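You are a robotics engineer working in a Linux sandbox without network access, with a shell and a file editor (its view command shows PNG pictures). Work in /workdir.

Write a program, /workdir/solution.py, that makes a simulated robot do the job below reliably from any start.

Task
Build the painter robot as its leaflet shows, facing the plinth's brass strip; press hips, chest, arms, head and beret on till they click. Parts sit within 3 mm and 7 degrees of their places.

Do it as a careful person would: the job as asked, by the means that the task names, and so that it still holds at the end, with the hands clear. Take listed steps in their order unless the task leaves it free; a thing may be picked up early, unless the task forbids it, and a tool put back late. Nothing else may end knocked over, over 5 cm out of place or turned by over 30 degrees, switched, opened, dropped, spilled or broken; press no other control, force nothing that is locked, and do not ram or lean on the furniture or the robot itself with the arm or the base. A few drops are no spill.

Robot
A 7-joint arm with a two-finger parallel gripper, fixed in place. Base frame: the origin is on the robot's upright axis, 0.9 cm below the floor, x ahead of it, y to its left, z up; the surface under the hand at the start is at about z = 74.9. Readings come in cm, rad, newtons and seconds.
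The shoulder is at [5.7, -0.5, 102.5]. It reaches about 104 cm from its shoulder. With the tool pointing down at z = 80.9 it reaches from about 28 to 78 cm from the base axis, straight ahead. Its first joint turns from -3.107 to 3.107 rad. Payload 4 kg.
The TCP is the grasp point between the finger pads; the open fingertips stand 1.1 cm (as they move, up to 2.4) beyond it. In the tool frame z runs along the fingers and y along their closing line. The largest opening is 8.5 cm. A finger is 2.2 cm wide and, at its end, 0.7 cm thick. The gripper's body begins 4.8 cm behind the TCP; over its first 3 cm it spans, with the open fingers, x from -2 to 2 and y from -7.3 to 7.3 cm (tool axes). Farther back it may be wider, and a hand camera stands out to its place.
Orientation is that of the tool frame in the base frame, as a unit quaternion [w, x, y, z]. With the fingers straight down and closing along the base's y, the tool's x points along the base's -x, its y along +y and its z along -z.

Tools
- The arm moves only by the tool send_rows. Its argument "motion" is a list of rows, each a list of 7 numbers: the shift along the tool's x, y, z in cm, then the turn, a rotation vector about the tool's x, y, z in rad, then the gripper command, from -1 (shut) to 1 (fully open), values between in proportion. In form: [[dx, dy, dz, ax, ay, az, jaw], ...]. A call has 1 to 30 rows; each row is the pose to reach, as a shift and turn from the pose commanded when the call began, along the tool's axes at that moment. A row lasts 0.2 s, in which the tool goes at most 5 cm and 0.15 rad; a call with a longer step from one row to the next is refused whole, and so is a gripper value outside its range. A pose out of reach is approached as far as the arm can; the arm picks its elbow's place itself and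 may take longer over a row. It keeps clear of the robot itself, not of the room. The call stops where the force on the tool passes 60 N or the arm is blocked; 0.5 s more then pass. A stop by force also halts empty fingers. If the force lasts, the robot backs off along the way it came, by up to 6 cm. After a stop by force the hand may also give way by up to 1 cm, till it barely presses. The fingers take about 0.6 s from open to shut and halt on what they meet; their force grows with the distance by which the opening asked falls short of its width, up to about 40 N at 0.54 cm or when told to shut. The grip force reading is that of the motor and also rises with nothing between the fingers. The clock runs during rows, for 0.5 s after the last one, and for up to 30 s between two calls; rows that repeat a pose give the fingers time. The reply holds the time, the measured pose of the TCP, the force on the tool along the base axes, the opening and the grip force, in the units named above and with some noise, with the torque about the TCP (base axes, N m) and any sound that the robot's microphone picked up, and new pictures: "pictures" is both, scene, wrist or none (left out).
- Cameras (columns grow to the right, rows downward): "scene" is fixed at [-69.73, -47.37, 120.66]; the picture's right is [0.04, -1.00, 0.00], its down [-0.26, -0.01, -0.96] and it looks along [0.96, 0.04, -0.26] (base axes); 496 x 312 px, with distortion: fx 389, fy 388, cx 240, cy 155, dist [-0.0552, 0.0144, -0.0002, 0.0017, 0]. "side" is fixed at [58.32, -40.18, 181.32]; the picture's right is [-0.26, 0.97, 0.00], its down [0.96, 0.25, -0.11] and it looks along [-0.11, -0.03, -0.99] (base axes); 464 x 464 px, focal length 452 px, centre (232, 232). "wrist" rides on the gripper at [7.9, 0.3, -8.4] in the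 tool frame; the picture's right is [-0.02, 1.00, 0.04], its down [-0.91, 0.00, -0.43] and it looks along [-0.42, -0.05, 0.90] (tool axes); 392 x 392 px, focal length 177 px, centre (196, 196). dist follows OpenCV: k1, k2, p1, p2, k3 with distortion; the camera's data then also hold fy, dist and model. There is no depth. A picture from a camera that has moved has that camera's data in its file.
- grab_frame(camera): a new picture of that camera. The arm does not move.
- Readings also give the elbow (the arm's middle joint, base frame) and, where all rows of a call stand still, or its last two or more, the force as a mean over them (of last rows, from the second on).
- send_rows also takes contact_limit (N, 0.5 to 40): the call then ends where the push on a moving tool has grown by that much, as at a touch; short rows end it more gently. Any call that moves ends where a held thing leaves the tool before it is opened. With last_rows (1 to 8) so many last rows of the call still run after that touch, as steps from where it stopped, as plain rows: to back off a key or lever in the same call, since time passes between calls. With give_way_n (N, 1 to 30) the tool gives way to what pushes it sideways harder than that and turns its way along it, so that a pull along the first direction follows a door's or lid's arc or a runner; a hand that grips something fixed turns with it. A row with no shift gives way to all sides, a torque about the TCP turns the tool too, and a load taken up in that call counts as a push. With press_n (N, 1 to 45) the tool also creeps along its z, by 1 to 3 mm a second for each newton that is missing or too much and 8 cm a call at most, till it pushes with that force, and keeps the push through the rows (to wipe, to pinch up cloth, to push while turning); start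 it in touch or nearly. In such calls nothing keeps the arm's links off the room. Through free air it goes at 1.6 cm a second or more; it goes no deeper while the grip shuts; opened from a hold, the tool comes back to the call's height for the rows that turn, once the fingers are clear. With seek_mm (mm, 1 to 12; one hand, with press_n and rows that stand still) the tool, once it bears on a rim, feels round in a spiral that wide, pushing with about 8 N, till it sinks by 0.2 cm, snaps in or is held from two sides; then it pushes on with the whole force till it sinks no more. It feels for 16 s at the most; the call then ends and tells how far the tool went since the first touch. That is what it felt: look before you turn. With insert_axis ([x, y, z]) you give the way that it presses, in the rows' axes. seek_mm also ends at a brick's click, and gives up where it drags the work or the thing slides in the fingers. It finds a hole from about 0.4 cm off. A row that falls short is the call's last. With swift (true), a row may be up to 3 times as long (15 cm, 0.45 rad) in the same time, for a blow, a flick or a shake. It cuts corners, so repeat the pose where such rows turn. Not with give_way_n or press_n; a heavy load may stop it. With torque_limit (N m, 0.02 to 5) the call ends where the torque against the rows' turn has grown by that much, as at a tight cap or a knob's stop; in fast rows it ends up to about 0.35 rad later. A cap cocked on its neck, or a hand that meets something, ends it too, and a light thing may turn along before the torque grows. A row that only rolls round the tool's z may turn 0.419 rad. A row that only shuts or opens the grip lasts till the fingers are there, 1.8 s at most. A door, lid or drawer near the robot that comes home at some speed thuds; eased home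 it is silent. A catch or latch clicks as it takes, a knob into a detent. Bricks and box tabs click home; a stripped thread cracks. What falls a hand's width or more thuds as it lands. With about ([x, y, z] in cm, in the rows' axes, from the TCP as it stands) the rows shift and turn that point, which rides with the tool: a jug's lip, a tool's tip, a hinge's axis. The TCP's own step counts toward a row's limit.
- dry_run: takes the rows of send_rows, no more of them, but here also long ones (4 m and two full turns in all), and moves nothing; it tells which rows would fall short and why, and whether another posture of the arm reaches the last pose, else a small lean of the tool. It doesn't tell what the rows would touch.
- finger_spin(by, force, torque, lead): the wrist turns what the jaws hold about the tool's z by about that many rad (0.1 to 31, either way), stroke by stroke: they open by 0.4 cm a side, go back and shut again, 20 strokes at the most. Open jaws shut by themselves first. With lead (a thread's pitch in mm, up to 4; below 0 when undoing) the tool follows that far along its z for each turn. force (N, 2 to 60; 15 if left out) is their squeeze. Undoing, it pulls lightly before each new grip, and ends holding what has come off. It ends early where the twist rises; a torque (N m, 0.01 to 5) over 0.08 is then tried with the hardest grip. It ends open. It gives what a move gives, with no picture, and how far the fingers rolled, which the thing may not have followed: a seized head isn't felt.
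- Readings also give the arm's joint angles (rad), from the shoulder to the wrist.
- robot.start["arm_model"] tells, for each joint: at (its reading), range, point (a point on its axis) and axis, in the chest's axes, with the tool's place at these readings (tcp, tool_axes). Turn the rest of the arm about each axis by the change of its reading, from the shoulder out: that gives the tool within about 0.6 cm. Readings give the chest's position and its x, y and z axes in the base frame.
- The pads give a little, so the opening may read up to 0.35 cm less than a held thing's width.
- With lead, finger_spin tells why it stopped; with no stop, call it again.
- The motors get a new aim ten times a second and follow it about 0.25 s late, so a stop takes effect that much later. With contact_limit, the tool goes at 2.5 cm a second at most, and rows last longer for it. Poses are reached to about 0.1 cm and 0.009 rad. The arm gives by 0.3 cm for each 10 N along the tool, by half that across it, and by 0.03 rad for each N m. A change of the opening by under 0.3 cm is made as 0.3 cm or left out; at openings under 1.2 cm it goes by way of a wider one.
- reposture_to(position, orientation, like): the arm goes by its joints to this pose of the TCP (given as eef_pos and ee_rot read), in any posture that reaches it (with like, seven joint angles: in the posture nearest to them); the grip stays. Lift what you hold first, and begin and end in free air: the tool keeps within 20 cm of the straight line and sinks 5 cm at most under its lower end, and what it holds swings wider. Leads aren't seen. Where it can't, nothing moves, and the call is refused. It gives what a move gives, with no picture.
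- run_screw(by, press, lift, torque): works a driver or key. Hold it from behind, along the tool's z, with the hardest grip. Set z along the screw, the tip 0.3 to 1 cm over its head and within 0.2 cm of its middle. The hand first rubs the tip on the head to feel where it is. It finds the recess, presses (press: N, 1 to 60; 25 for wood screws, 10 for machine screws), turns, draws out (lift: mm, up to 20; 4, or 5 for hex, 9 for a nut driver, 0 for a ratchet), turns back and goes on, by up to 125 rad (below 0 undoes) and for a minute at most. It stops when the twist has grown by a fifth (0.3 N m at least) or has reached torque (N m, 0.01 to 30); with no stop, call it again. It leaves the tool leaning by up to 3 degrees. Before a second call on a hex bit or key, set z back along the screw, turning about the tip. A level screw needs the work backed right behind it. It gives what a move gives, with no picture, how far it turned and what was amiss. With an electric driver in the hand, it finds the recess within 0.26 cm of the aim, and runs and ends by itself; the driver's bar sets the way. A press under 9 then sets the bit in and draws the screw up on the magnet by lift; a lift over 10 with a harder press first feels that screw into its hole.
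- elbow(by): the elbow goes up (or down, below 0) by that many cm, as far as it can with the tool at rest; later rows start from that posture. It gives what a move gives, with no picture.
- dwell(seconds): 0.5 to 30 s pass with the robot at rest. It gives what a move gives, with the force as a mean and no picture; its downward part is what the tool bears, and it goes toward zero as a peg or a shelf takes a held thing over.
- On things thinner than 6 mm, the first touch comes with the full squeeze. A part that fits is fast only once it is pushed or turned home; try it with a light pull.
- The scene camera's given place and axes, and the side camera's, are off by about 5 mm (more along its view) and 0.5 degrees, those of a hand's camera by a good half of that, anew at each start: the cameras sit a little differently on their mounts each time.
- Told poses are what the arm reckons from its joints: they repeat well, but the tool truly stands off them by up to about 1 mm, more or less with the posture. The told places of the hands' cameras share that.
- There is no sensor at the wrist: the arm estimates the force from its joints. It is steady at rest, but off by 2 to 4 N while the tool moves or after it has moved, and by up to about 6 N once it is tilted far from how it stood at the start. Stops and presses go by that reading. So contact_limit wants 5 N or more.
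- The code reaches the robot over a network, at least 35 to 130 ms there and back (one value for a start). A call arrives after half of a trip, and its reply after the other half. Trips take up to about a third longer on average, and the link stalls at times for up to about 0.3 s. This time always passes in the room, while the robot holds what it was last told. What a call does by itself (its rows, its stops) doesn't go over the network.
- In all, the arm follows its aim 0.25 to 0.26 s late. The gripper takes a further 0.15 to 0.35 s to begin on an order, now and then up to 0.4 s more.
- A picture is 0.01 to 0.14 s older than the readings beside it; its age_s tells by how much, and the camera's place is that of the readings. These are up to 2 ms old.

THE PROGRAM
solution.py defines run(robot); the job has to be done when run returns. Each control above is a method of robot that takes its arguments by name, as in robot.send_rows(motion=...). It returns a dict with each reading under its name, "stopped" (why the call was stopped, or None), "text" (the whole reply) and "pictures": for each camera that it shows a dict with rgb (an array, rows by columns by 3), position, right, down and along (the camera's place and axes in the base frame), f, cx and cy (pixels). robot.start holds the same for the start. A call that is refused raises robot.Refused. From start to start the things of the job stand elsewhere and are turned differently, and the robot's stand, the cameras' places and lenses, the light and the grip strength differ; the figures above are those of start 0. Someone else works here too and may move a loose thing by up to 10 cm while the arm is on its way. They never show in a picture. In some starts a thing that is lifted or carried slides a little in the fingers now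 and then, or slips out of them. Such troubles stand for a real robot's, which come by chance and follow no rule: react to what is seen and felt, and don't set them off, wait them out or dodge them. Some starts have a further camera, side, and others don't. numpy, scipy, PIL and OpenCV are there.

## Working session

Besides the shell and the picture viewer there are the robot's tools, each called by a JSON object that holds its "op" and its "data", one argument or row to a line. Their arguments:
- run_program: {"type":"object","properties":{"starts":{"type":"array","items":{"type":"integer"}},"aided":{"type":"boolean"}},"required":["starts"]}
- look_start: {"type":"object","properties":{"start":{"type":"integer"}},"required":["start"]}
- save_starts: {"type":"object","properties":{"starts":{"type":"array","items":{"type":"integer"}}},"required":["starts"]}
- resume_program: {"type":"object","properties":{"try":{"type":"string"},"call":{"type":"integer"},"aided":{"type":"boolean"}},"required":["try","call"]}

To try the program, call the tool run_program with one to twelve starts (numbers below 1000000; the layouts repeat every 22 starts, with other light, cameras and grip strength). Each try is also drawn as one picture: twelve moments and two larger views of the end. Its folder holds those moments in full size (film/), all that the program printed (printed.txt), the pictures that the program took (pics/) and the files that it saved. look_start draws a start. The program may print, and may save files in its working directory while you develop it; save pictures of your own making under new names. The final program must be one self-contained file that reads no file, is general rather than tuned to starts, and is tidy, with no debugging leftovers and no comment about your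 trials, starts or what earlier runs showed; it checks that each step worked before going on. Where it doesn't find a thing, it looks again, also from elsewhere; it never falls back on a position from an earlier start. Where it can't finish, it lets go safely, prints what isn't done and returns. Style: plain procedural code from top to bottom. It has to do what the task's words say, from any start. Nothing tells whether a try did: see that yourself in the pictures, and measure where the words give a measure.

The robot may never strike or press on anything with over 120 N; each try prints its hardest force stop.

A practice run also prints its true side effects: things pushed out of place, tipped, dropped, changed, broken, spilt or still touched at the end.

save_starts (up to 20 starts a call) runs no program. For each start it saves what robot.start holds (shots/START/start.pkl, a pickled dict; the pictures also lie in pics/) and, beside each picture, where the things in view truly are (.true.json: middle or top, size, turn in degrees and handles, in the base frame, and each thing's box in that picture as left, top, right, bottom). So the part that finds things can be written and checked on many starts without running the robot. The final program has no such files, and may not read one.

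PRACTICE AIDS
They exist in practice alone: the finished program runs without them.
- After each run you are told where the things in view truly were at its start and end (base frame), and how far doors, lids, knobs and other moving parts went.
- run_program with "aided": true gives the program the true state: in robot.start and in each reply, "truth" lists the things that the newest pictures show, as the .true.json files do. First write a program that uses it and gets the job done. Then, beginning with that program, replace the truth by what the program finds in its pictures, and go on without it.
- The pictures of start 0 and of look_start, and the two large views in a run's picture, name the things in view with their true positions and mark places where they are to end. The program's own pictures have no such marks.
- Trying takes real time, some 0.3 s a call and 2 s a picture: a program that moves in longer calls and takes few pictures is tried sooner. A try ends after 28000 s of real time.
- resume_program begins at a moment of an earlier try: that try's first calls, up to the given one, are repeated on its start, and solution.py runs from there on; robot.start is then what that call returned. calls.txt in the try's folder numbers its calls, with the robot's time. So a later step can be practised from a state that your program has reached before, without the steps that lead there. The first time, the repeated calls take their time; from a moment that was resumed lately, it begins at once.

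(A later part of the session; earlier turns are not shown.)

```bash
cd /workdir && cat src/50_look.py src/55_find.py src/70_main.py
```

```text
# ---------------------------------------------------------------- looking

NEAR, FAR = 19, 30
SIGHT_LINES = unit([(-down, aside, 1) for down in (0.05, 0.45) for aside in (-0.45, 0, 0.45)])


def as_view(picture, tool, gap):
    told = pose(picture['position'], turn_of(np.c_[picture['right'], picture['down'],
                                                   picture['along']]))
    view = Record(told=told, T=told, f=picture['f'], rgb=np.asarray(picture['rgb']),
                  centre=np.array([picture['cx'], picture['cy']]) - 0.5,
                  hand=(hand_solids(round(min(gap, 8.5), 1)), tool))
    view.size = np.array(view.rgb.shape[1::-1])
    view.blocked = cover(view, [view.hand], 8)
    return view


def snap(bot):
    """A picture from the hand's camera, with the arm at rest."""
    follow(bot, [bot.aim], pictures='wrist')
    view = as_view(bot.pictures['wrist'], bot.T, bot.gap)
    view.T = view.told @ bot.eye
    LOG(keep=dict(view=view, bot=bot))
    return develop(view, bot.white)


def viewpoints(bot, place, distance, slant, count, variety):
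    """Tool poses that show a place from different sides, at about a slant from straight above."""
    angles = np.array(list(itertools.product(np.linspace(-1.8, 1.8, 7), (-0.3, 0, 0.3, 0.6, 0.9),
                                             (-0.45, 0, 0.45))))
    tools = np.repeat([hand_pose(bot, place, *angle) for angle in angles], len(SIGHT_LINES), 0)
    sights = np.einsum('nij,nj->ni', tools[:, :3, :3], np.tile(SIGHT_LINES, (len(angles), 1)))
    tools[:, :3, 3] -= distance * sights + tools[:, :3, :3] @ bot.camera
    others = [thing for thing in bot.things if norm(place_of(thing) - place) > 3]
    hidden = cast(place + Z, -sights, bodies_of(others))[0] < distance
    merit = (-strain(bot, tools) - 2 * abs(np.arccos(-sights[:, 2]) - slant) - 1.5 * hidden
             - np.repeat(0.5 * abs(angles[:, 1:]).sum(1), len(SIGHT_LINES)))
    points = np.r_[surroundings(bot), bot.clutter]
    chosen, parallax, turned = [], np.full(len(tools), 0.9), np.full(len(tools), 1.5)
    while len(chosen) < count and np.isfinite(merit.max()):
        k = np.argmax(merit + 3 * parallax + variety * turned)
        merit[k] = -np.inf
        if room_in_passing(bot, tools[k], points) > 2.5 and (
                apply(tools[k], hand_corners(0.0, 8.5))[:, 2].min() > bot.table + 5.5):
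            chosen.append(tools[k])
            parallax = np.minimum(parallax, norm(sights - sights[k], axis=1))
            turned = np.minimum(turned, norm(tools[:, :3, :3] - tools[k, :3, :3], axis=(1, 2)))
    return chosen


def views_of(bot, place, distance, slant=0.55, count=3, variety=0.0):
    if bot.gap < 6:
        set_jaw(bot, 8.5)
    for farther in (0, 6, 12, 20):
        tools = viewpoints(bot, place, distance + farther, slant, count, variety)
        if len(tools) == count:
            break
    tools.sort(key=lambda T: -posture(bot, T)[6] * np.sign(bot.joints[6]))
    views = []
    for tool in tools:
        travel(bot, tool)
        views.append(snap(bot))
    return views


def sweep(bot, angles, radius, height, lean):
    """Pictures from along an arc high over the table."""
    views = []
    for angle in angles[abs(angles) < 2.85]:
        place = apply(pose((*bot.shoulder[:2], bot.table), Z * angle), (radius, 0, height))
        travel(bot, hand_pose(bot, place, lean=lean))
        views.append(snap(bot))
    return views


def calibrate(bot, views, plinth, height_leeway):
    """Finds the plinth's pose together with how the camera truly sits on the hand."""
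    start = plinth.T
    prior = np.diag(1 / np.array([0.3, 0.3, 0.6] + [0.006] * 3 + [3, 3, height_leeway, 1]) ** 2)
    for window in (12, 10, 8, 6, 4, 3, 2, 2, 2):
        H = prior
        g = -prior @ np.r_[bot.eye[:3, 3], turn_of(bot.eye), (plinth.T - start)[:3, 3], 0]
        for view in views:
            view.T = view.told @ bot.eye
            world, slopes, miss, weight = edge_terms(view, SOLIDS['plinth'], plinth.T, [view.hand],
                                                     window, 300)
            seen = slopes @ view.T[:3, :3]
            J = np.c_[-seen, np.cross(seen, apply(inv(view.T), world)), slopes,
                      np.cross(world - plinth.T[:3, 3], slopes)[:, 2]]
            weight = weight * (2 / window) ** 2
            H, g = H + J.T @ (J * weight[:, None]), g + J.T @ (weight * miss)
        step = np.linalg.solve(H, g)
        bot.eye = bot.eye @ pose(step[:3], step[3:6])
        plinth.T = nudged(plinth.T, np.r_[step[6:9], Z * step[9]], plinth.T[:3, 3])


def track_figure(bot, views, windows=(8, 5, 3, 2, 2)):
    """Follows the plinth and all that is built on it as one body."""
    figure = list(bot.built.values())
    base = figure[0].T
    solids = [solid(piece.colour, apply(inv(base) @ thing.T, piece.points))
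              for thing in figure for piece in SOLIDS[thing.kind]]
    change = fit(views, solids, base, np.array([0.4, 0.4, 0.002, 2e-4, 2e-4, 0.1]),
                 all_but(bot, *figure), windows) @ inv(base)
    LOG('  figure', ((change @ base)[:3, 3] - base[:3, 3]).round(2), turn_of(change)[2].round(3))
    for thing in figure:
        thing.T = change @ thing.T


def all_but(bot, *some):
    return [thing for thing in bot.things if not any(thing is other for other in some)]

# ---------------------------------------------------------------- finding the plinth and the parts


class Lost(Exception):
    """Something that the job needs is nowhere to be seen."""


def loose(bot, kind):
    return [thing for thing in all_but(bot, *bot.built.values()) if thing.kind == kind]


def missing(bot):
    """The kinds of which not all are known."""
    kit = [step.kind for step in STEPS] + ['stand']
    have = [thing.kind for thing in bot.things]
    return [kind for kind in SOLIDS if kit.count(kind) > have.count(kind)]


def forget(bot, thing):
    bot.things = all_but(bot, thing)
    bot.last_seen[thing.kind] = place_of(thing)


def note_parts(bot, views, middle, radius, yard=None):
    """Adds the missing parts that some views show at a level."""
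    if missing(bot):
        for thing in recognise(views, missing(bot), middle, radius, bot.things, yard):
            if thing.kind in missing(bot):
                bot.things.append(thing)


def spot_plinth(bot, views, middle, radius):
    """The likeliest plinth within reach in some views, if any."""
    leeway = np.array([1, 1, 1, 0.002, 0.002, 0.3])
    offers = [measure(best_views(views, place_of(offer), 6), 'plinth', offer.T, leeway, [])
              for level in (-1.2, 0, 1.2)
              for offer in recognise(views, ['plinth'], np.r_[middle[:2], bot.table + level], radius, [])
              if norm(offer.T[:2, 3] - bot.shoulder[:2]) < 84]
    return max(offers, key=lambda offer: offer.quality, default=None)


def touch_table(bot):
    """The table's height as the shut fingertips feel it near the plinth."""
    points = surroundings(bot)
    spots = bot.bare[bot.bare[:, 2] > 3, :2]
    spots = spots[np.argsort(norm(spots - bot.built['plinth'].T[:2, 3], axis=1))]
    for spot in spots:
        tool = hand_pose(bot, np.r_[spot, bot.table + tip_of(0.0)])
        if (room_for_hand(raised(tool, 0.5), 0.0, 2.0, np.r_[points, bot.clutter]) > 3
                and np.isfinite(strain(bot, raised(tool, 8)))):
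            set_jaw(bot, 0)
            travel(bot, raised(tool, 8))
            move(bot, raised(tool, 1.0))
            touched = feel(bot, raised(tool, -1.2), 0.1, 5)
            height = bot.T[2, 3] - tip_of(0.0)
            move(bot, raised(tool, 8))
            return height if touched else bot.table
    return bot.table


def survey(bot):
    """Finds the table, the plinth, the camera's true seat and the parts."""
    ahead = bearing(bot, bot.T[:3, 3])
    move(bot, lifted_to(bot, bot.aim, bot.table + 37))
    swing_to(bot, hand_pose(bot, apply(pose((*bot.shoulder[:2], bot.table), Z * ahead), (37, 0, 36)),
                            lean=0.35))
    views, plinth = [], None
    for angles, radius in ((np.linspace(-1.4, 1.4, 9), 37), (np.linspace(2.4, -2.4, 17), 52)):
        views += sweep(bot, ahead + angles, radius, 35, 0.35)
        bot.white = table_white(views)
        plinth = spot_plinth(bot, [develop(view, bot.white) for view in views], bot.shoulder, 90)
        if plinth:
            break
    else:
        raise Lost('the plinth was not found')
    bot.things, bot.built, bot.table = [plinth], {'plinth': plinth}, plinth.T[2, 3]
    views += sweep(bot, bearing(bot, plinth.T[:3, 3]) + np.linspace(0.85, -0.85, 7), 58, 33, 0.25)
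    map_table(bot, views)
    close = views_of(bot, plinth.T[:3, 3] + 4 * Z, 22, 0.55, 9, 4.0)
    calibrate(bot, close, plinth, 3.0)
    LOG('calibrated', bot.eye[:3, 3].round(2), turn_of(bot.eye).round(4), plinth.T[:3, 3].round(2), judge(close, 'plinth', plinth.T, []).quality.round(2), CMP(plinth))
    bot.table = plinth.T[2, 3]
    for view in views:
        view.T = view.told @ bot.eye
    note_parts(bot, views + close, plinth.T[:3, 3], 70, bot.yard)
    map_table(bot, views)
    LOG('survey', CMP(*bot.things), missing(bot))
    for lead in leads_near(bot, plinth.T[:3, 3])[:4]:
        if missing(bot):
            look_round(bot, lead + Z, NEAR + 3)
    map_table(bot, views)
    bot.table = touch_table(bot)
    plinth.T[2, 3] = bot.table
    calibrate(bot, close, plinth, 0.01)
    LOG('touched', bot.eye[:3, 3].round(2), turn_of(bot.eye).round(4), plinth.T[:3, 3].round(2), round(bot.table, 2), CMP(plinth), missing(bot))


def leads_near(bot, place):
    """The spots where something unknown lies, nearest first."""
    return sorted((lead for lead in bot.leads if bot.yard[cell_of(lead)]
                   and all(norm(place_of(thing) - lead) > 3 for thing in bot.things)),
                  key=lambda lead: norm(lead - place))


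def look_round(bot, place, distance, suspect=None):
    """Looks at a place, and brings up to date what is known of the loose parts round it."""
    views = views_of(bot, place, distance)
    for thing in all_but(bot, *bot.built.values()):
        if thing is suspect:
            forget(bot, thing)
        elif norm(place_of(thing) - place) < 0.6 * distance:
            verdict = judge(views, thing.kind, thing.T, all_but(bot, thing))
            if verdict.shown > 1.5 and verdict.colours < 0.35:
                LOG('  gone', thing.kind, round(verdict.colours, 2))
                forget(bot, thing)
    note_parts(bot, views, np.r_[place[:2], bot.table], distance)
    plinth_top = apply(bot.built['plinth'].T, 2.25 * Z)
    if norm(place - plinth_top) < 15:
        note_parts(bot, views, plinth_top, 7)
    return views


def measure_loose(bot, kind):
    """A loose part of a kind, freshly measured from near by, if it is about where it was."""
    for _ in range(5):
        if not loose(bot, kind):
            break
        thing = loose(bot, kind)[-1]
        place = place_of(thing)
        views = look_round(bot, place, NEAR, thing)
        for found in loose(bot, kind):
            if norm(place_of(found) - place) < 4:
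                LOG('  found', CMP(found), round(found.colours, 2), round(lean_of(found.T), 2), round(found.T[2, 3] - bot.table, 2))
                return found
        again = measure(views, kind, thing.T, ANY_WAY, bot.things)
        if again.quality > 0.35:
            bot.things.append(again)
            return again
    return None


def locate(bot, kind):
    """Finds a loose part, looking farther and farther afield if it is not where it was."""
    thing = measure_loose(bot, kind)
    plinth = bot.built['plinth'].T[:3, 3]
    last = np.r_[bot.last_seen.get(kind, plinth)[:2], bot.table]
    for place in (last, plinth):
        if not thing:
            LOG('  look far', place.round())
            look_round(bot, place + Z, FAR)
            thing = measure_loose(bot, kind)
    for inner, outer in ((37, 58), (30, 50)):
        if not thing:
            LOG('  new survey')
            angles = bearing(bot, plinth) + np.linspace(-1.2, 1.2, 8)
            views = sweep(bot, angles, inner, 35, 0.3) + sweep(bot, angles[::-1], outer, 34, 0.3)
            note_parts(bot, views, plinth, 80, bot.yard)
            map_table(bot, views)
            thing = measure_loose(bot, kind)
        for lead in leads_near(bot, last)[:5]:
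            if not thing:
                look_round(bot, lead + Z, NEAR + 3)
                thing = measure_loose(bot, kind)
    if not thing:
        raise Lost('the %s was not found' % kind)
    return thing

# ---------------------------------------------------------------- the job


def hardest_step(bot, base):
    """The cost of the most awkward step, were the plinth to stand at a pose."""
    points, worst = apply(base, skin('plinth')), 0
    for step in STEPS:
        number, tools, cost = handholds(bot, step.kind, raised(base @ step.seat, step.slides),
                                        step.depth - step.slides + 2, True)
        best = 20
        for k in np.argsort(cost):
            if cost[k] < best:
                width = grasps(step.kind).width[number[k]]
                best = min(best, cost[k] + crowding(bot, tools[k], width, points))
        worst = max(worst, best)
        points = np.r_[points, apply(base @ step.seat, skin(step.kind))]
    return worst


def plan_plinth(bot):
    """A small move of the plinth that brings the top of the figure within easy reach, if needed."""
    plinth = bot.built['plinth']
    points = surroundings(bot, plinth)
    inwards = bearing(bot, plinth.T[:3, 3]) + PI
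    least, best = hardest_step(bot, plinth.T) - 1.0, None
    LOG('hardest', round(least + 1, 2))
    for shift, aside, turn in itertools.product((4.3, 2.0), (0, -0.6, 0.6), (0, -0.42, 0.42)):
        goal = nudged(plinth.T, np.r_[shift * spin(Z, inwards + aside)[:3, 0], Z * turn], plinth.T[:3, 3])
        beside = abs(apply(inv(goal), np.r_[points, bot.clutter])[:, :2]) - (6, 5)
        if least > 2.0 and beside.max(1).min() > 2.0:
            holds = [handholds(bot, 'plinth', T, 4) for T in (plinth.T, goal)]
            chain = cheapest_chain(bot, grasps('plinth'), holds, points)
            cost = hardest_step(bot, goal) + 0.2 * abs(turn)
            if chain and cost < least:
                least, best = cost, Record(tool=chain.first, width=4.6, goal=goal,
                                           hold=inv(grasps('plinth').G[chain.number]))
    LOG('plinth plan', round(least, 2), best is not None)
    return best


def put_aside(bot):
    """Sets what the hand holds down on a free spot."""
    thing = bot.held
    points, options = surroundings(bot), []
    for (spot, toll), rest, k in itertools.product(free_spots(bot, thing), rests(thing.kind), range(12)):
        goals = pose([*spot, bot.table], Z * k * PI / 6) @ rest.T @ turns_alike(thing.kind)
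        goal = goals[(goals @ inv(bot.hold))[:, 2, 2].argmin()]
        tool = goal @ inv(bot.hold)
        lowest = apply(tool, hand_corners(bot.width, opening(bot.width)))[:, 2].min() - bot.table
        if tool[2, 2] < -0.5 and abs(tool[2, 1]) < 0.2:
            options.append((toll + strain(bot, raised(tool, 4)) + tool[2, 2] + 2 * (not rest.firm)
                            + crowding(bot, tool, bot.width, points) - 5 * min(lowest, 0), goal))
    cost, goal = min(options, key=lambda option: option[0], default=(np.inf, None))
    if np.isinf(cost):
        raise Trouble('there is no room to set the %s down' % thing.kind)
    set_down(bot, goal)


def recover(bot):
    """After a mishap: gets the hand empty and into free air."""
    for _ in range(3):
        try:
            check_hold(bot)
            bot.aim = bot.T
            stuck = feel(bot, lifted_to(bot, bot.aim, bot.aim[2, 3] + 3), limit=9)
            if bot.held:
                let_go(bot) if stuck else put_aside(bot)
            return
        except Slipped:
            forget(bot, bot.held)
            bot.held = None
            take_in(bot, bot.robot.dwell(seconds=1.5))
        except Trouble as trouble:
            print(trouble)


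def build(bot, step):
    """Does one step of the leaflet, with more tries after a mishap."""
    bot.failed_grips = []
    for _ in range(12):
        try:
            LOG('==', step.name, bot.text[:13].split()[1])
            thing = locate(bot, step.kind)
            plan = plan_grip(bot, thing, step)
            LOG('  plan', plan.final, plan.width, round(plan.cost, 1), 'tilts', round(PI - lean_of(plan.tool), 2), round(PI - lean_of(plan.goal @ inv(plan.hold)), 2))
            pick_up(bot, thing, plan)
            if not plan.final:
                set_down(bot, plan.goal)
                continue
            put_on(bot, step, plan)
            for _ in range(3):
                if inspect(bot, step, thing) and (bot.clicked or not step.clicks):
                    bot.built[step.name] = thing
                    return
                if not step.clicks:
                    break
                press_with_fingertips(bot, thing)
        except Trouble as trouble:
            print('%s: %s' % (step.name, trouble))
            LOG('  TROUBLE', trouble, (bot.T[:3, 3] - Z * bot.table).round(1))
            recover(bot)
    raise Lost('the %s would not go on' % step.name)


def wake(robot):
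    shoulder = np.add(robot.start['chest position'], (6, 0, 0))
    bot = Record(robot=robot, shoulder=shoulder, table=TOLD_SURFACE, eye=np.eye(4), white=np.full(3, 160),
                 things=[], built={}, last_seen={}, failed_grips=[], clutter=np.zeros((0, 3)),
                 held=None, jaw=1.0, clicked=False)
    take_in(bot, robot.start)
    bot.aim, bot.camera = bot.T, apply(inv(bot.T), bot.pictures['wrist']['position'])
    return bot


TOLD_SURFACE = 74.9


def run(robot):
    bot = wake(robot)
    try:
        survey(bot)
        plan = plan_plinth(bot)
        if plan:
            pick_up(bot, bot.built['plinth'], plan, 2.0)
            set_down(bot, plan.goal, 2.0)
        for step in STEPS:
            build(bot, step)
    except (Lost, Trouble) as reason:
        print('Stopped: %s.' % reason)
    print('Not done:', [step.name for step in STEPS if step.name not in bot.built])
```

```bash
cd /workdir && cat src/60_handle.py hooks.py mk.py ed.py dev.py v.py tplan.py lg.py
```

```text
# ---------------------------------------------------------------- handling parts

IN_HAND = np.array([0.3, 0.05, 0.3, 0.01, 0.1, 0.01])
JUST_GRIPPED = np.array([0.05, 0.05, 0.02, 0.003, 0.003, 0.01])
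SLIDING = np.array([0.3, 0.3, 0.005, 0.002, 0.002, 0.05])


def over(tool, kind, T, extra):
    """A grasp pose drawn back till the fingertips stand clear above the part."""
    way = unit(Z - tool[:3, 1] * tool[2, 1])
    top = apply(T, skin(kind))[:, 2].max()
    return pose(way * max(top + 2.6 + extra - tool[2, 3], 2.5)) @ tool


def squared(kind, hold, planned):
    """A part's pose in the hand once the pads have centred it and turned it flat to them."""
    middle = apply(hold @ inv(planned), Z * 1.5)
    return nudged(hold, np.r_[-Y * middle[1], np.cross(hold[:3, :3] @ planned[1, :3], Y)], middle)


def confirm(bot, thing):
    """A last look at a part from just above it."""
    view = snap(bot)
    seen = measure([view], thing.kind, thing.T, SLIDING, all_but(bot, thing))
    LOG('  confirm', (seen.T - thing.T)[:3, 3].round(2), round(seen.colours, 2), round(seen.quality, 2))
    if seen.colours < 0.6 * thing.colours or norm(place_of(seen) - place_of(thing)) > 0.6:
        raise Trouble('the %s has moved' % thing.kind)
    thing.T = between(thing.T, seen.T, 0.5)


def hold_as_seen(bot, view, hold):
    T = fit([view], SOLIDS[bot.held.kind], bot.T @ hold, IN_HAND, all_but(bot, bot.held),
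            (10, 7, 5, 3, 2, 2, 2), bot.T[:3, :3])
    return inv(bot.T) @ T


def study_held(bot, view):
    """Sees whether the part has slid in the fingers since it was gripped."""
    old = bot.hold
    bot.hold = bot.sight_error @ hold_as_seen(bot, view, inv(bot.sight_error) @ bot.hold)
    bot.held.T = bot.T @ bot.hold
    LOG('  held', (bot.hold - old)[:3, 3].round(2), turn_of(bot.hold @ inv(old)).round(3), judge([view], bot.held.kind, bot.held.T, all_but(bot, bot.held)).quality.round(2), CMP(bot.held))


def pick_up(bot, thing, plan, rise=4.0):
    thing.T = plan.tool @ plan.hold
    set_jaw(bot, opening(plan.width))
    travel(bot, lifted_to(bot, over(plan.tool, thing.kind, thing.T, 1.2), 0))
    confirm(bot, thing)
    tool = thing.T @ inv(plan.hold)
    above = lifted_to(bot, over(tool, thing.kind, thing.T, 0.5), 0)
    move(bot, above)
    bot.failed_grips.append(tool)
    if feel(bot, tool, 0.4):
        if apart(bot.T, tool) > 0.6:
            move(bot, above)
            raise Trouble('the fingers met something beside the ' + thing.kind)
        follow(bot, [raised(bot.aim, 0.25)])
    set_jaw(bot, 0)
    if abs(bot.gap - plan.width) > 0.4:
        LOG('  gap', bot.gap)
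        set_jaw(bot, opening(max(plan.width, bot.gap)))
        move(bot, above)
        raise Trouble('the fingers did not get the ' + thing.kind)
    bot.failed_grips.pop()
    bot.held, bot.width = thing, plan.width
    bot.hold = squared(thing.kind, inv(bot.T) @ thing.T, plan.hold)
    view = snap(bot)
    bot.hold = inv(bot.T) @ fit([view], SOLIDS[thing.kind], thing.T, JUST_GRIPPED, all_but(bot, thing))
    seen = hold_as_seen(bot, view, bot.hold)
    bot.sight_error = bot.hold @ inv(seen) if apart(seen, bot.hold) < 0.8 else np.eye(4)
    LOG('  gripped', bot.gap, (bot.hold - plan.hold)[:3, 3].round(2), 'bias', (seen - bot.hold)[:3, 3].round(2), turn_of(seen @ inv(bot.hold)).round(3))
    move(bot, lifted_to(bot, bot.aim, bot.aim[2, 3] + rise), step=1.2)


def let_go(bot):
    thing, bot.held = bot.held, None
    set_jaw(bot, opening(bot.width))
    move(bot, lifted_to(bot, over(bot.aim, thing.kind, thing.T, 1.0), 0), step=2)


def set_down(bot, goal, hover=2.5):
    travel(bot, raised(goal @ inv(bot.hold), hover))
    study_held(bot, snap(bot))
    tool = goal @ inv(bot.hold)
    move(bot, raised(tool, 0.8))
    if feel(bot, raised(tool, -0.3), 0.15, 5):
        ease_off(bot)
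    let_go(bot)


def ease_off(bot):
    """Takes the push off what the tool bears on."""
    follow(bot, paced([bot.aim, raised(bot.aim, max(bot.T[2, 3] - bot.aim[2, 3], 0) + 0.05)], 0.8))


def press(bot):
    """Pushes straight down, harder and harder, till the catch clicks."""
    start, unloaded = bot.T, bot.force[2] - 5
    for _ in range(14):
        push = bot.force[2] - unloaded
        if bot.clicked or push > 50 or bot.T[2, 3] < start[2, 3] - 1.0:
            break
        follow(bot, [raised(bot.aim, -0.35 if push < 40 else -0.2)] * 2)
        if bot.stopped:
            break
    LOG('  press', (bot.T - start)[:3, 3].round(2), bot.force, bot.clicked, bot.stopped[:30])
    ease_off(bot)


def press_with_fingertips(bot, thing):
    """Presses a part home with the shut fingertips, right over its socket."""
    own = skin(thing.kind)
    top = apply(thing.T, Z * own[norm(own[:, :2], axis=1) < 0.7, 2].max())
    points = surroundings(bot, thing)
    tools = [hand_pose(bot, top, yaw, lean) @ pose(-Z * tip_of(0.0))
             for lean in np.arange(0, 0.6, 0.1) for yaw in np.arange(12) * PI / 6]
    costs = [strain(bot, raised(T, 2)) + 3 * (PI - lean_of(T)) + crowding(bot, T, 0.0, points)
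             for T in tools]
    if np.isinf(min(costs)):
        raise Trouble('the fingertips cannot reach the ' + thing.kind)
    tool = tools[np.argmin(costs)]
    set_jaw(bot, 0)
    travel(bot, raised(tool, 1.5))
    if feel(bot, raised(tool, -1.5), 0.2):
        press(bot)
    move(bot, raised(bot.aim, 2))


# ---------------------------------------------------------------- putting parts on


def sunk(bot, step):
    """How far the held part has gone onto its peg."""
    mouth = apply(bot.held.T @ inv(bot.facing), np.zeros(3))
    return seat_of(bot, step)[2, 3] + step.depth - mouth[2]


def aim_at_seat(bot, step, touching):
    """The tool pose that seats the held part, from a picture of it and of what is to carry it."""
    view = snap(bot)
    track_figure(bot, [view])
    carrier = bot.built[step.onto]
    old = carrier.T
    carrier.T = fit([view], SOLIDS[carrier.kind], carrier.T, SLIDING / 3, all_but(bot, carrier), (3, 2, 2))
    LOG('  carrier', (carrier.T - old)[:3, 3].round(2), CMP(carrier))
    study_held(bot, view)
    sight = unit(bot.held.T[:3, 3] - view.T[:3, 3])
    if touching and sight[2] < -0.5 and abs(sunk(bot, step) - 0.05) < 0.4:
        excess = sunk(bot, step) - np.clip(sunk(bot, step), 0, 0.2)
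        bot.hold = inv(bot.T) @ pose(0.7 * excess * sight / sight[2]) @ bot.held.T
    return seat_of(bot, step) @ bot.facing @ inv(bot.hold)


def find_socket(bot, step):
    """Lowers the held part till its socket has taken the peg."""
    enough = min(0.5, 0.6 * step.depth)
    for attempt in range(5):
        tool = aim_at_seat(bot, step, attempt > 0)
        if np.isinf(strain(bot, raised(tool, step.depth + 0.7))):
            break
        if attempt:
            move(bot, raised(bot.aim, 0.8), step=1)
        move(bot, raised(tool, step.depth + 0.6), step=1)
        met = feel(bot, raised(tool, step.depth - 0.9), 0.15, 5)
        LOG('  touch', met, round(sunk(bot, step), 2), (bot.T - tool)[:2, 3].round(2), bot.force)
        if met and attempt and sunk(bot, step) < enough:
            follow(bot, [bot.aim] * 3, press_n=10, seek_mm=4, insert_axis=(-bot.aim[2, :3]).tolist())
            LOG('  seek', round(sunk(bot, step), 2), (bot.T - tool)[:2, 3].round(2), bot.stopped[17:60], bot.force)
        if bot.clicked or sunk(bot, step) > enough:
            return
    raise Trouble('the %s did not find its place' % step.name)


def put_on(bot, step, plan):
    thing, bot.clicked = bot.held, False
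    bot.facing = inv(raised(seat_of(bot, step), step.slides)) @ plan.goal
    travel(bot, raised(seat_of(bot, step) @ bot.facing @ inv(bot.hold), step.depth + 2))
    find_socket(bot, step)
    left = step.depth - sunk(bot, step)
    met = feel(bot, raised(bot.aim, (step.slides or -0.6) - left), 0.3)
    LOG('  down', met, round(step.depth - sunk(bot, step), 2), bot.force)
    if step.clicks and norm(apply(inv(bot.hold), Z * 1.5)[:2]) < 2:
        press(bot)
    elif met:
        ease_off(bot)
    let_go(bot)
    thing.T = seat_of(bot, step)


def inspect(bot, step, thing):
    """Measures a part that has been put on; tells whether it sits in its place."""
    views = views_of(bot, place_of(thing), 18, 0.8, 2)
    track_figure(bot, views)
    seat = seat_of(bot, step)
    leeway = np.array([0.2, 0.2, 0.3, 0.02, 0.02, 0.1])
    offers = [measure(views, step.kind, raised(seat, height), leeway, all_but(bot, thing))
              for height in np.arange(0, step.depth + 0.3, 0.8)]
    seen = max(offers, key=lambda offer: offer.quality + 0.05 * (offer is offers[0]))
    off = inv(seat) @ seen.T
    LOG('  inspect', off[:3, 3].round(2), turn_of(off).round(3), round(seen.colours, 2), CMP(seen))
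    if seen.quality < 0.2:
        forget(bot, thing)
        raise Trouble('the %s did not stay on' % step.name)
    in_place = norm(off[:2, 3]) < 0.35 and off[2, 3] < 0.3 and lean_of(off) < 0.12
    thing.T = seat @ pose(off[:3, 3] * (1, 1, 0), turn_of(off) * Z) if in_place else seen.T
    return in_place

import pickle, time, copy, traceback
_log=open('log.txt','w'); _views=[]; _truth={}; _offs=[]; _t0=time.time(); _calls=[0]
KIND={'maquette plinth':'plinth','robot boot':'boot','robot leg':'leg','ribbed waist ring':'ring','robot collar':'collar','tiny paint pot':'pot','tiny paintbrush':'brush','robot hip block':'hips','robot chest':'chest','robot arm with a fist':'fist','robot arm with a flat hand':'palm','robot head':'head','robot beret':'beret','brush stand':'stand'}
def _mid(k):
    p=np.concatenate([s.points for s in SOLIDS[k]]); lo,hi=p.min(0),p.max(0); lo[2]=0; return (lo+hi)/2
def LOG(*a,keep=None):
    if keep and 'view' in keep:
        v,b=keep['view'],keep['bot']
        with open('views.pkl','ab') as f: pickle.dump(dict(pic=b.pictures['wrist'],truth=_truth.get('now'),call=_calls[0],bot={k:x for k,x in vars(b).items() if k not in('robot','pictures')}),f)
        _views.append(1)
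    elif keep and 'off' in keep: _offs.append((norm(keep['off'][:3,3]),norm(turn_of(keep['off']))))
    elif not keep: print(*a,'#%d'%(len(_views)-1),file=_log,flush=True)
def CMP(*things):
    out=[]
    for th in things:
        c=apply(th.T,_mid(th.kind)); ts=[t for t in (_truth.get('now') or [] if len(things)==1 else _truth.get('all',[])) if KIND.get(t['name'])==th.kind]
        s='%s q%.2f'%(th.kind,th.quality)
        if ts:
            t=min(ts,key=lambda t:norm(t['centre']-c)); d=c-t['centre']
            dy=0 if th.kind in ROUND else wrap(np.degrees(np.arctan2(th.T[1,0],th.T[0,0]))-t['yaw'],360); dt=np.degrees(lean_of(th.T))-t['tilt']
            if len(things)==1 or norm(d)>0.7 or abs(dy)>15 or 15<abs(dt)<165: s+=' E(%.2f %.2f %.2f y%.0f t%.0f)'%(*d,dy,dt)
        out.append(s)
    return ', '.join(out)
_take_in=take_in
def take_in(bot,reply):
    _calls[0]+=1
    if reply.get('pictures') and reply.get('truth') is not None: _truth['now']=reply['truth']; _truth['all']=_truth.get('all',[])[-600:]+reply['truth']
    _take_in(bot,reply)
    h=[l for l in bot.text.splitlines() if l.startswith('heard')]
    if h: LOG('  ',h[0][:60])
_run=run
def run(robot):
    try: _run(robot)
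    except Exception: print(traceback.format_exc()[-900:])
    LOG('end real %.0f cpu %.0f calls %d'%(time.time()-_t0,time.process_time(),_calls[0]),np.percentile(_offs,[50,90],axis=0).round(3).tolist())
import glob,re,sys
src=''.join(open(f).read().rstrip('\n')+'\n\n' for f in sorted(glob.glob('/workdir/src/*.py')))
src=re.sub(r'\n{4,}','\n\n\n',src).rstrip('\n')+'\n'
if sys.argv[1]=='final':
    src=''.join(l for l in src.splitlines(True) if not l.strip().startswith(('LOG(','old = ')))
else:
    src+=open('/workdir/hooks.py').read()
    if len(sys.argv)>2: src+=open(sys.argv[2]).read()
open('/workdir/solution.py','w').write(src); print(len(src.splitlines()),'lines')
def sub(p,a,b):
    p='/workdir/src/'+p; s=open(p).read(); assert a in s,(p,a); open(p,'w').write(s.replace(a,b))
def cut(p,a,b,new):
    p='/workdir/src/'+p; s=open(p).read(); i=s.index(a); j=s.index(b,i) if b else len(s); open(p,'w').write(s[:i]+new+s[j:])
import glob as _g, json, pickle, time, sys
_src=sorted(_g.glob('/workdir/src/*.py'))
for _f in _src: exec(compile(open(_f).read(),_f,'exec'))
from mont import mont
KIND={'maquette plinth':'plinth','robot boot':'boot','robot leg':'leg','ribbed waist ring':'ring','robot collar':'collar','tiny paint pot':'pot','tiny paintbrush':'brush','robot hip block':'hips','robot chest':'chest','robot arm with a fist':'fist','robot arm with a flat hand':'palm','robot head':'head','robot beret':'beret','brush stand':'stand'}
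def true_pose(t):
    k=KIND[t['name']]; p=np.concatenate([s.points for s in SOLIDS[k]]); lo,hi=p.min(0),p.max(0); lo[2]=0
    return pose(t['centre'])@spin(Z,np.radians(t['yaw']))@spin(X,np.radians(t['tilt']))@pose(-(lo+hi)/2)
def layout(s):
    th={}
    for f in sorted(_g.glob(f'/workdir/shots/{s%22}/pics/*.true.json')):
        for t in json.load(open(f))['things']: th[(t['name'],tuple(t['centre']))]=t
    return list(th.values())
def load(run): return pickle.load(open(f'/workdir/runs/{run}/shots.pkl','rb'))
def draw(v,bodies,s=2,gamma=0.6):
    im=cv2.resize((255*(v.rgb/255.)**gamma).astype('uint8'),None,fx=s,fy=s,interpolation=cv2.INTER_CUBIC)
    for sol,T in bodies:
        for p in sol:
            px,d=project(v,apply(T,p.points))
            if d.min()<0.5: continue
            h=cv2.convexHull(((px+0.5)*s-0.5).astype(np.float32))
            cv2.polylines(im,[np.round(h*8).astype(np.int32)],True,(0,255,0),1,cv2.LINE_AA,3)
    return im
def tool_T(r):
    q=r['ee_rot']; return pose(r['eef_pos'],Rotation.from_quat([q[1],q[2],q[3],q[0]]).as_rotvec())
def shot_view(c): return as_view(c,tool_T(c['read']),c['read']['finger_gap'])
def compare(found,truth):
    out=[];used=set()
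    for t in truth:
        k=KIND.get(t['name'])
        if not k: continue
        T=true_pose(t); c=[(norm(place_of(f)-apply(T,centre_of(k))),i) for i,f in enumerate(found) if f.kind==k]
        if not c or min(c)[0]>2.5: out.append('MISS-'+k); continue
        d,i=min(c); used.add(i); f=found[i]; a=min(norm(turn_of(inv(T)@f.T@S)) for S in turns_alike(k))
        out.append('%s %.2f'%(k[:3],f.quality)+(' ANG%.0f'%np.degrees(a) if a>0.2 else '')+(' D%.1f'%d if d>0.8 else ''))
    return ', '.join(out+['FALSE-%s %.2f %s'%(f.kind,f.quality,f.T[:2,3].round()) for i,f in enumerate(found) if i not in used])
KEEP={}
def LOG(*a,keep=None):
    if keep: KEEP.update(keep)
    else: print(*a)
def survey_of(s):
    S=load('007_start%d'%s); cs=[c for c in S if c['tag'][0] in('in','out')]
    th={}
    for c in cs:
        for t in c['truth']: th[(t['name'],tuple(t['centre']))]=t
    th=list(th.values()); tz=[t for t in th if 'plinth' in t['name']][0]['foot_top_z'][0]
    return S,[shot_view(c) for c in cs],th,tz
def CMP(*a): return ''
def recs(run):
    out=[]
    with open('/workdir/runs/%s/views.pkl'%run,'rb') as f:
        while True:
            try: out.append(pickle.load(f))
            except EOFError: return out
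def rec_view(r,eye=None):
    b=Record(**r['bot']); v=as_view(r['pic'],b.T,b.gap); v.T=v.told@(b.eye if eye is None else eye); return develop(v,b.white),b
np.set_printoptions(precision=2,suppress=True,linewidth=200)
from dev import *
for run,i in (('019_start22',9),('019_start42',9),('019_start33',7),('019_start38',7)):
    R=recs(run); b=Record(**R[-1]['bot']); st=STEPS[i]; th=loose(b,st.kind)[0]
    pts=surroundings(b,th)
    for T,rise,seated in ((th.T,4,False),(seat_of(b,st),st.depth+2,True)):
        n,tl,c=handholds(b,st.kind,T,rise,seated)
        w=grasps(st.kind).width
        print(run,seated,len(n),max([room_for_hand(t,w[k],opening(w[k]),pts) for k,t in zip(n,tl)],default=None),lean_of(T))
from dev import *
from scipy.spatial import Delaunay
for s in map(int,sys.argv[1:]):
    L=layout(s)
    bot=Record(shoulder=np.array([6,0,102.47]),held=None,failed_grips=[],clutter=np.zeros((0,3)),things=[Record(kind=KIND[t['name']],T=true_pose(t)) for t in L if t['name'] in KIND])
    bot.built={'plinth':bot.things[0]}; bot.table=bot.things[0].T[2,3]
    g=np.mgrid[-20:100:2,-90:90:2].reshape(2,-1).T; g=g[Delaunay([t.T[:2,3] for t in bot.things]).find_simplex(g)>=0]; bot.bare=np.c_[g,np.full(len(g),10.)]
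    out=[];t0=time.time(); p=plan_plinth(bot)
    if p: bot.things[0].T=p.goal
    for st in STEPS:
        th=[t for t in bot.things if t.kind==st.kind and not any(t is b for b in bot.built.values())][0]
        o=''
        try:
            for i in range(5):
                p=plan_grip(bot,th,st); th.T=p.goal
                if i==0: c=p.cost
                o+='(%.0f,%.0f)'%(np.degrees(PI-lean_of(p.tool)),np.degrees(PI-lean_of(p.goal@inv(p.hold))))
                if p.final: break
        except Trouble: o+='FAIL';c=99
        if o!='(0,0)' or c>4: out.append('%s%.1f'%(st.kind,c)+o)
        th.T=seat_of(bot,st); bot.built[st.name]=th
    print(s,'%.0fs'%(time.time()-t0),' '.join(out),flush=True)
import sys,re
o=''
for l in open('/workdir/runs/%s/log.txt'%sys.argv[1]):
    if len(sys.argv)>2 and not re.search(sys.argv[2],l): continue
    l=re.sub(r' +',' ',l.strip()).replace('[ ','[').replace(' ]',']')
    l=re.sub(r'(?<![\d.])0\.(\d)',r'.\1',l); l=re.sub(r'-?(?<![\d.])0\.(?!\d)','0',l)
    if not re.match('==|held|inspect|TROUB|found|confirm',l): l=re.sub(r' #-?\d+$','',l)
    o+=('\n' if l.startswith('==') else ' | ')+l
print(o)
```

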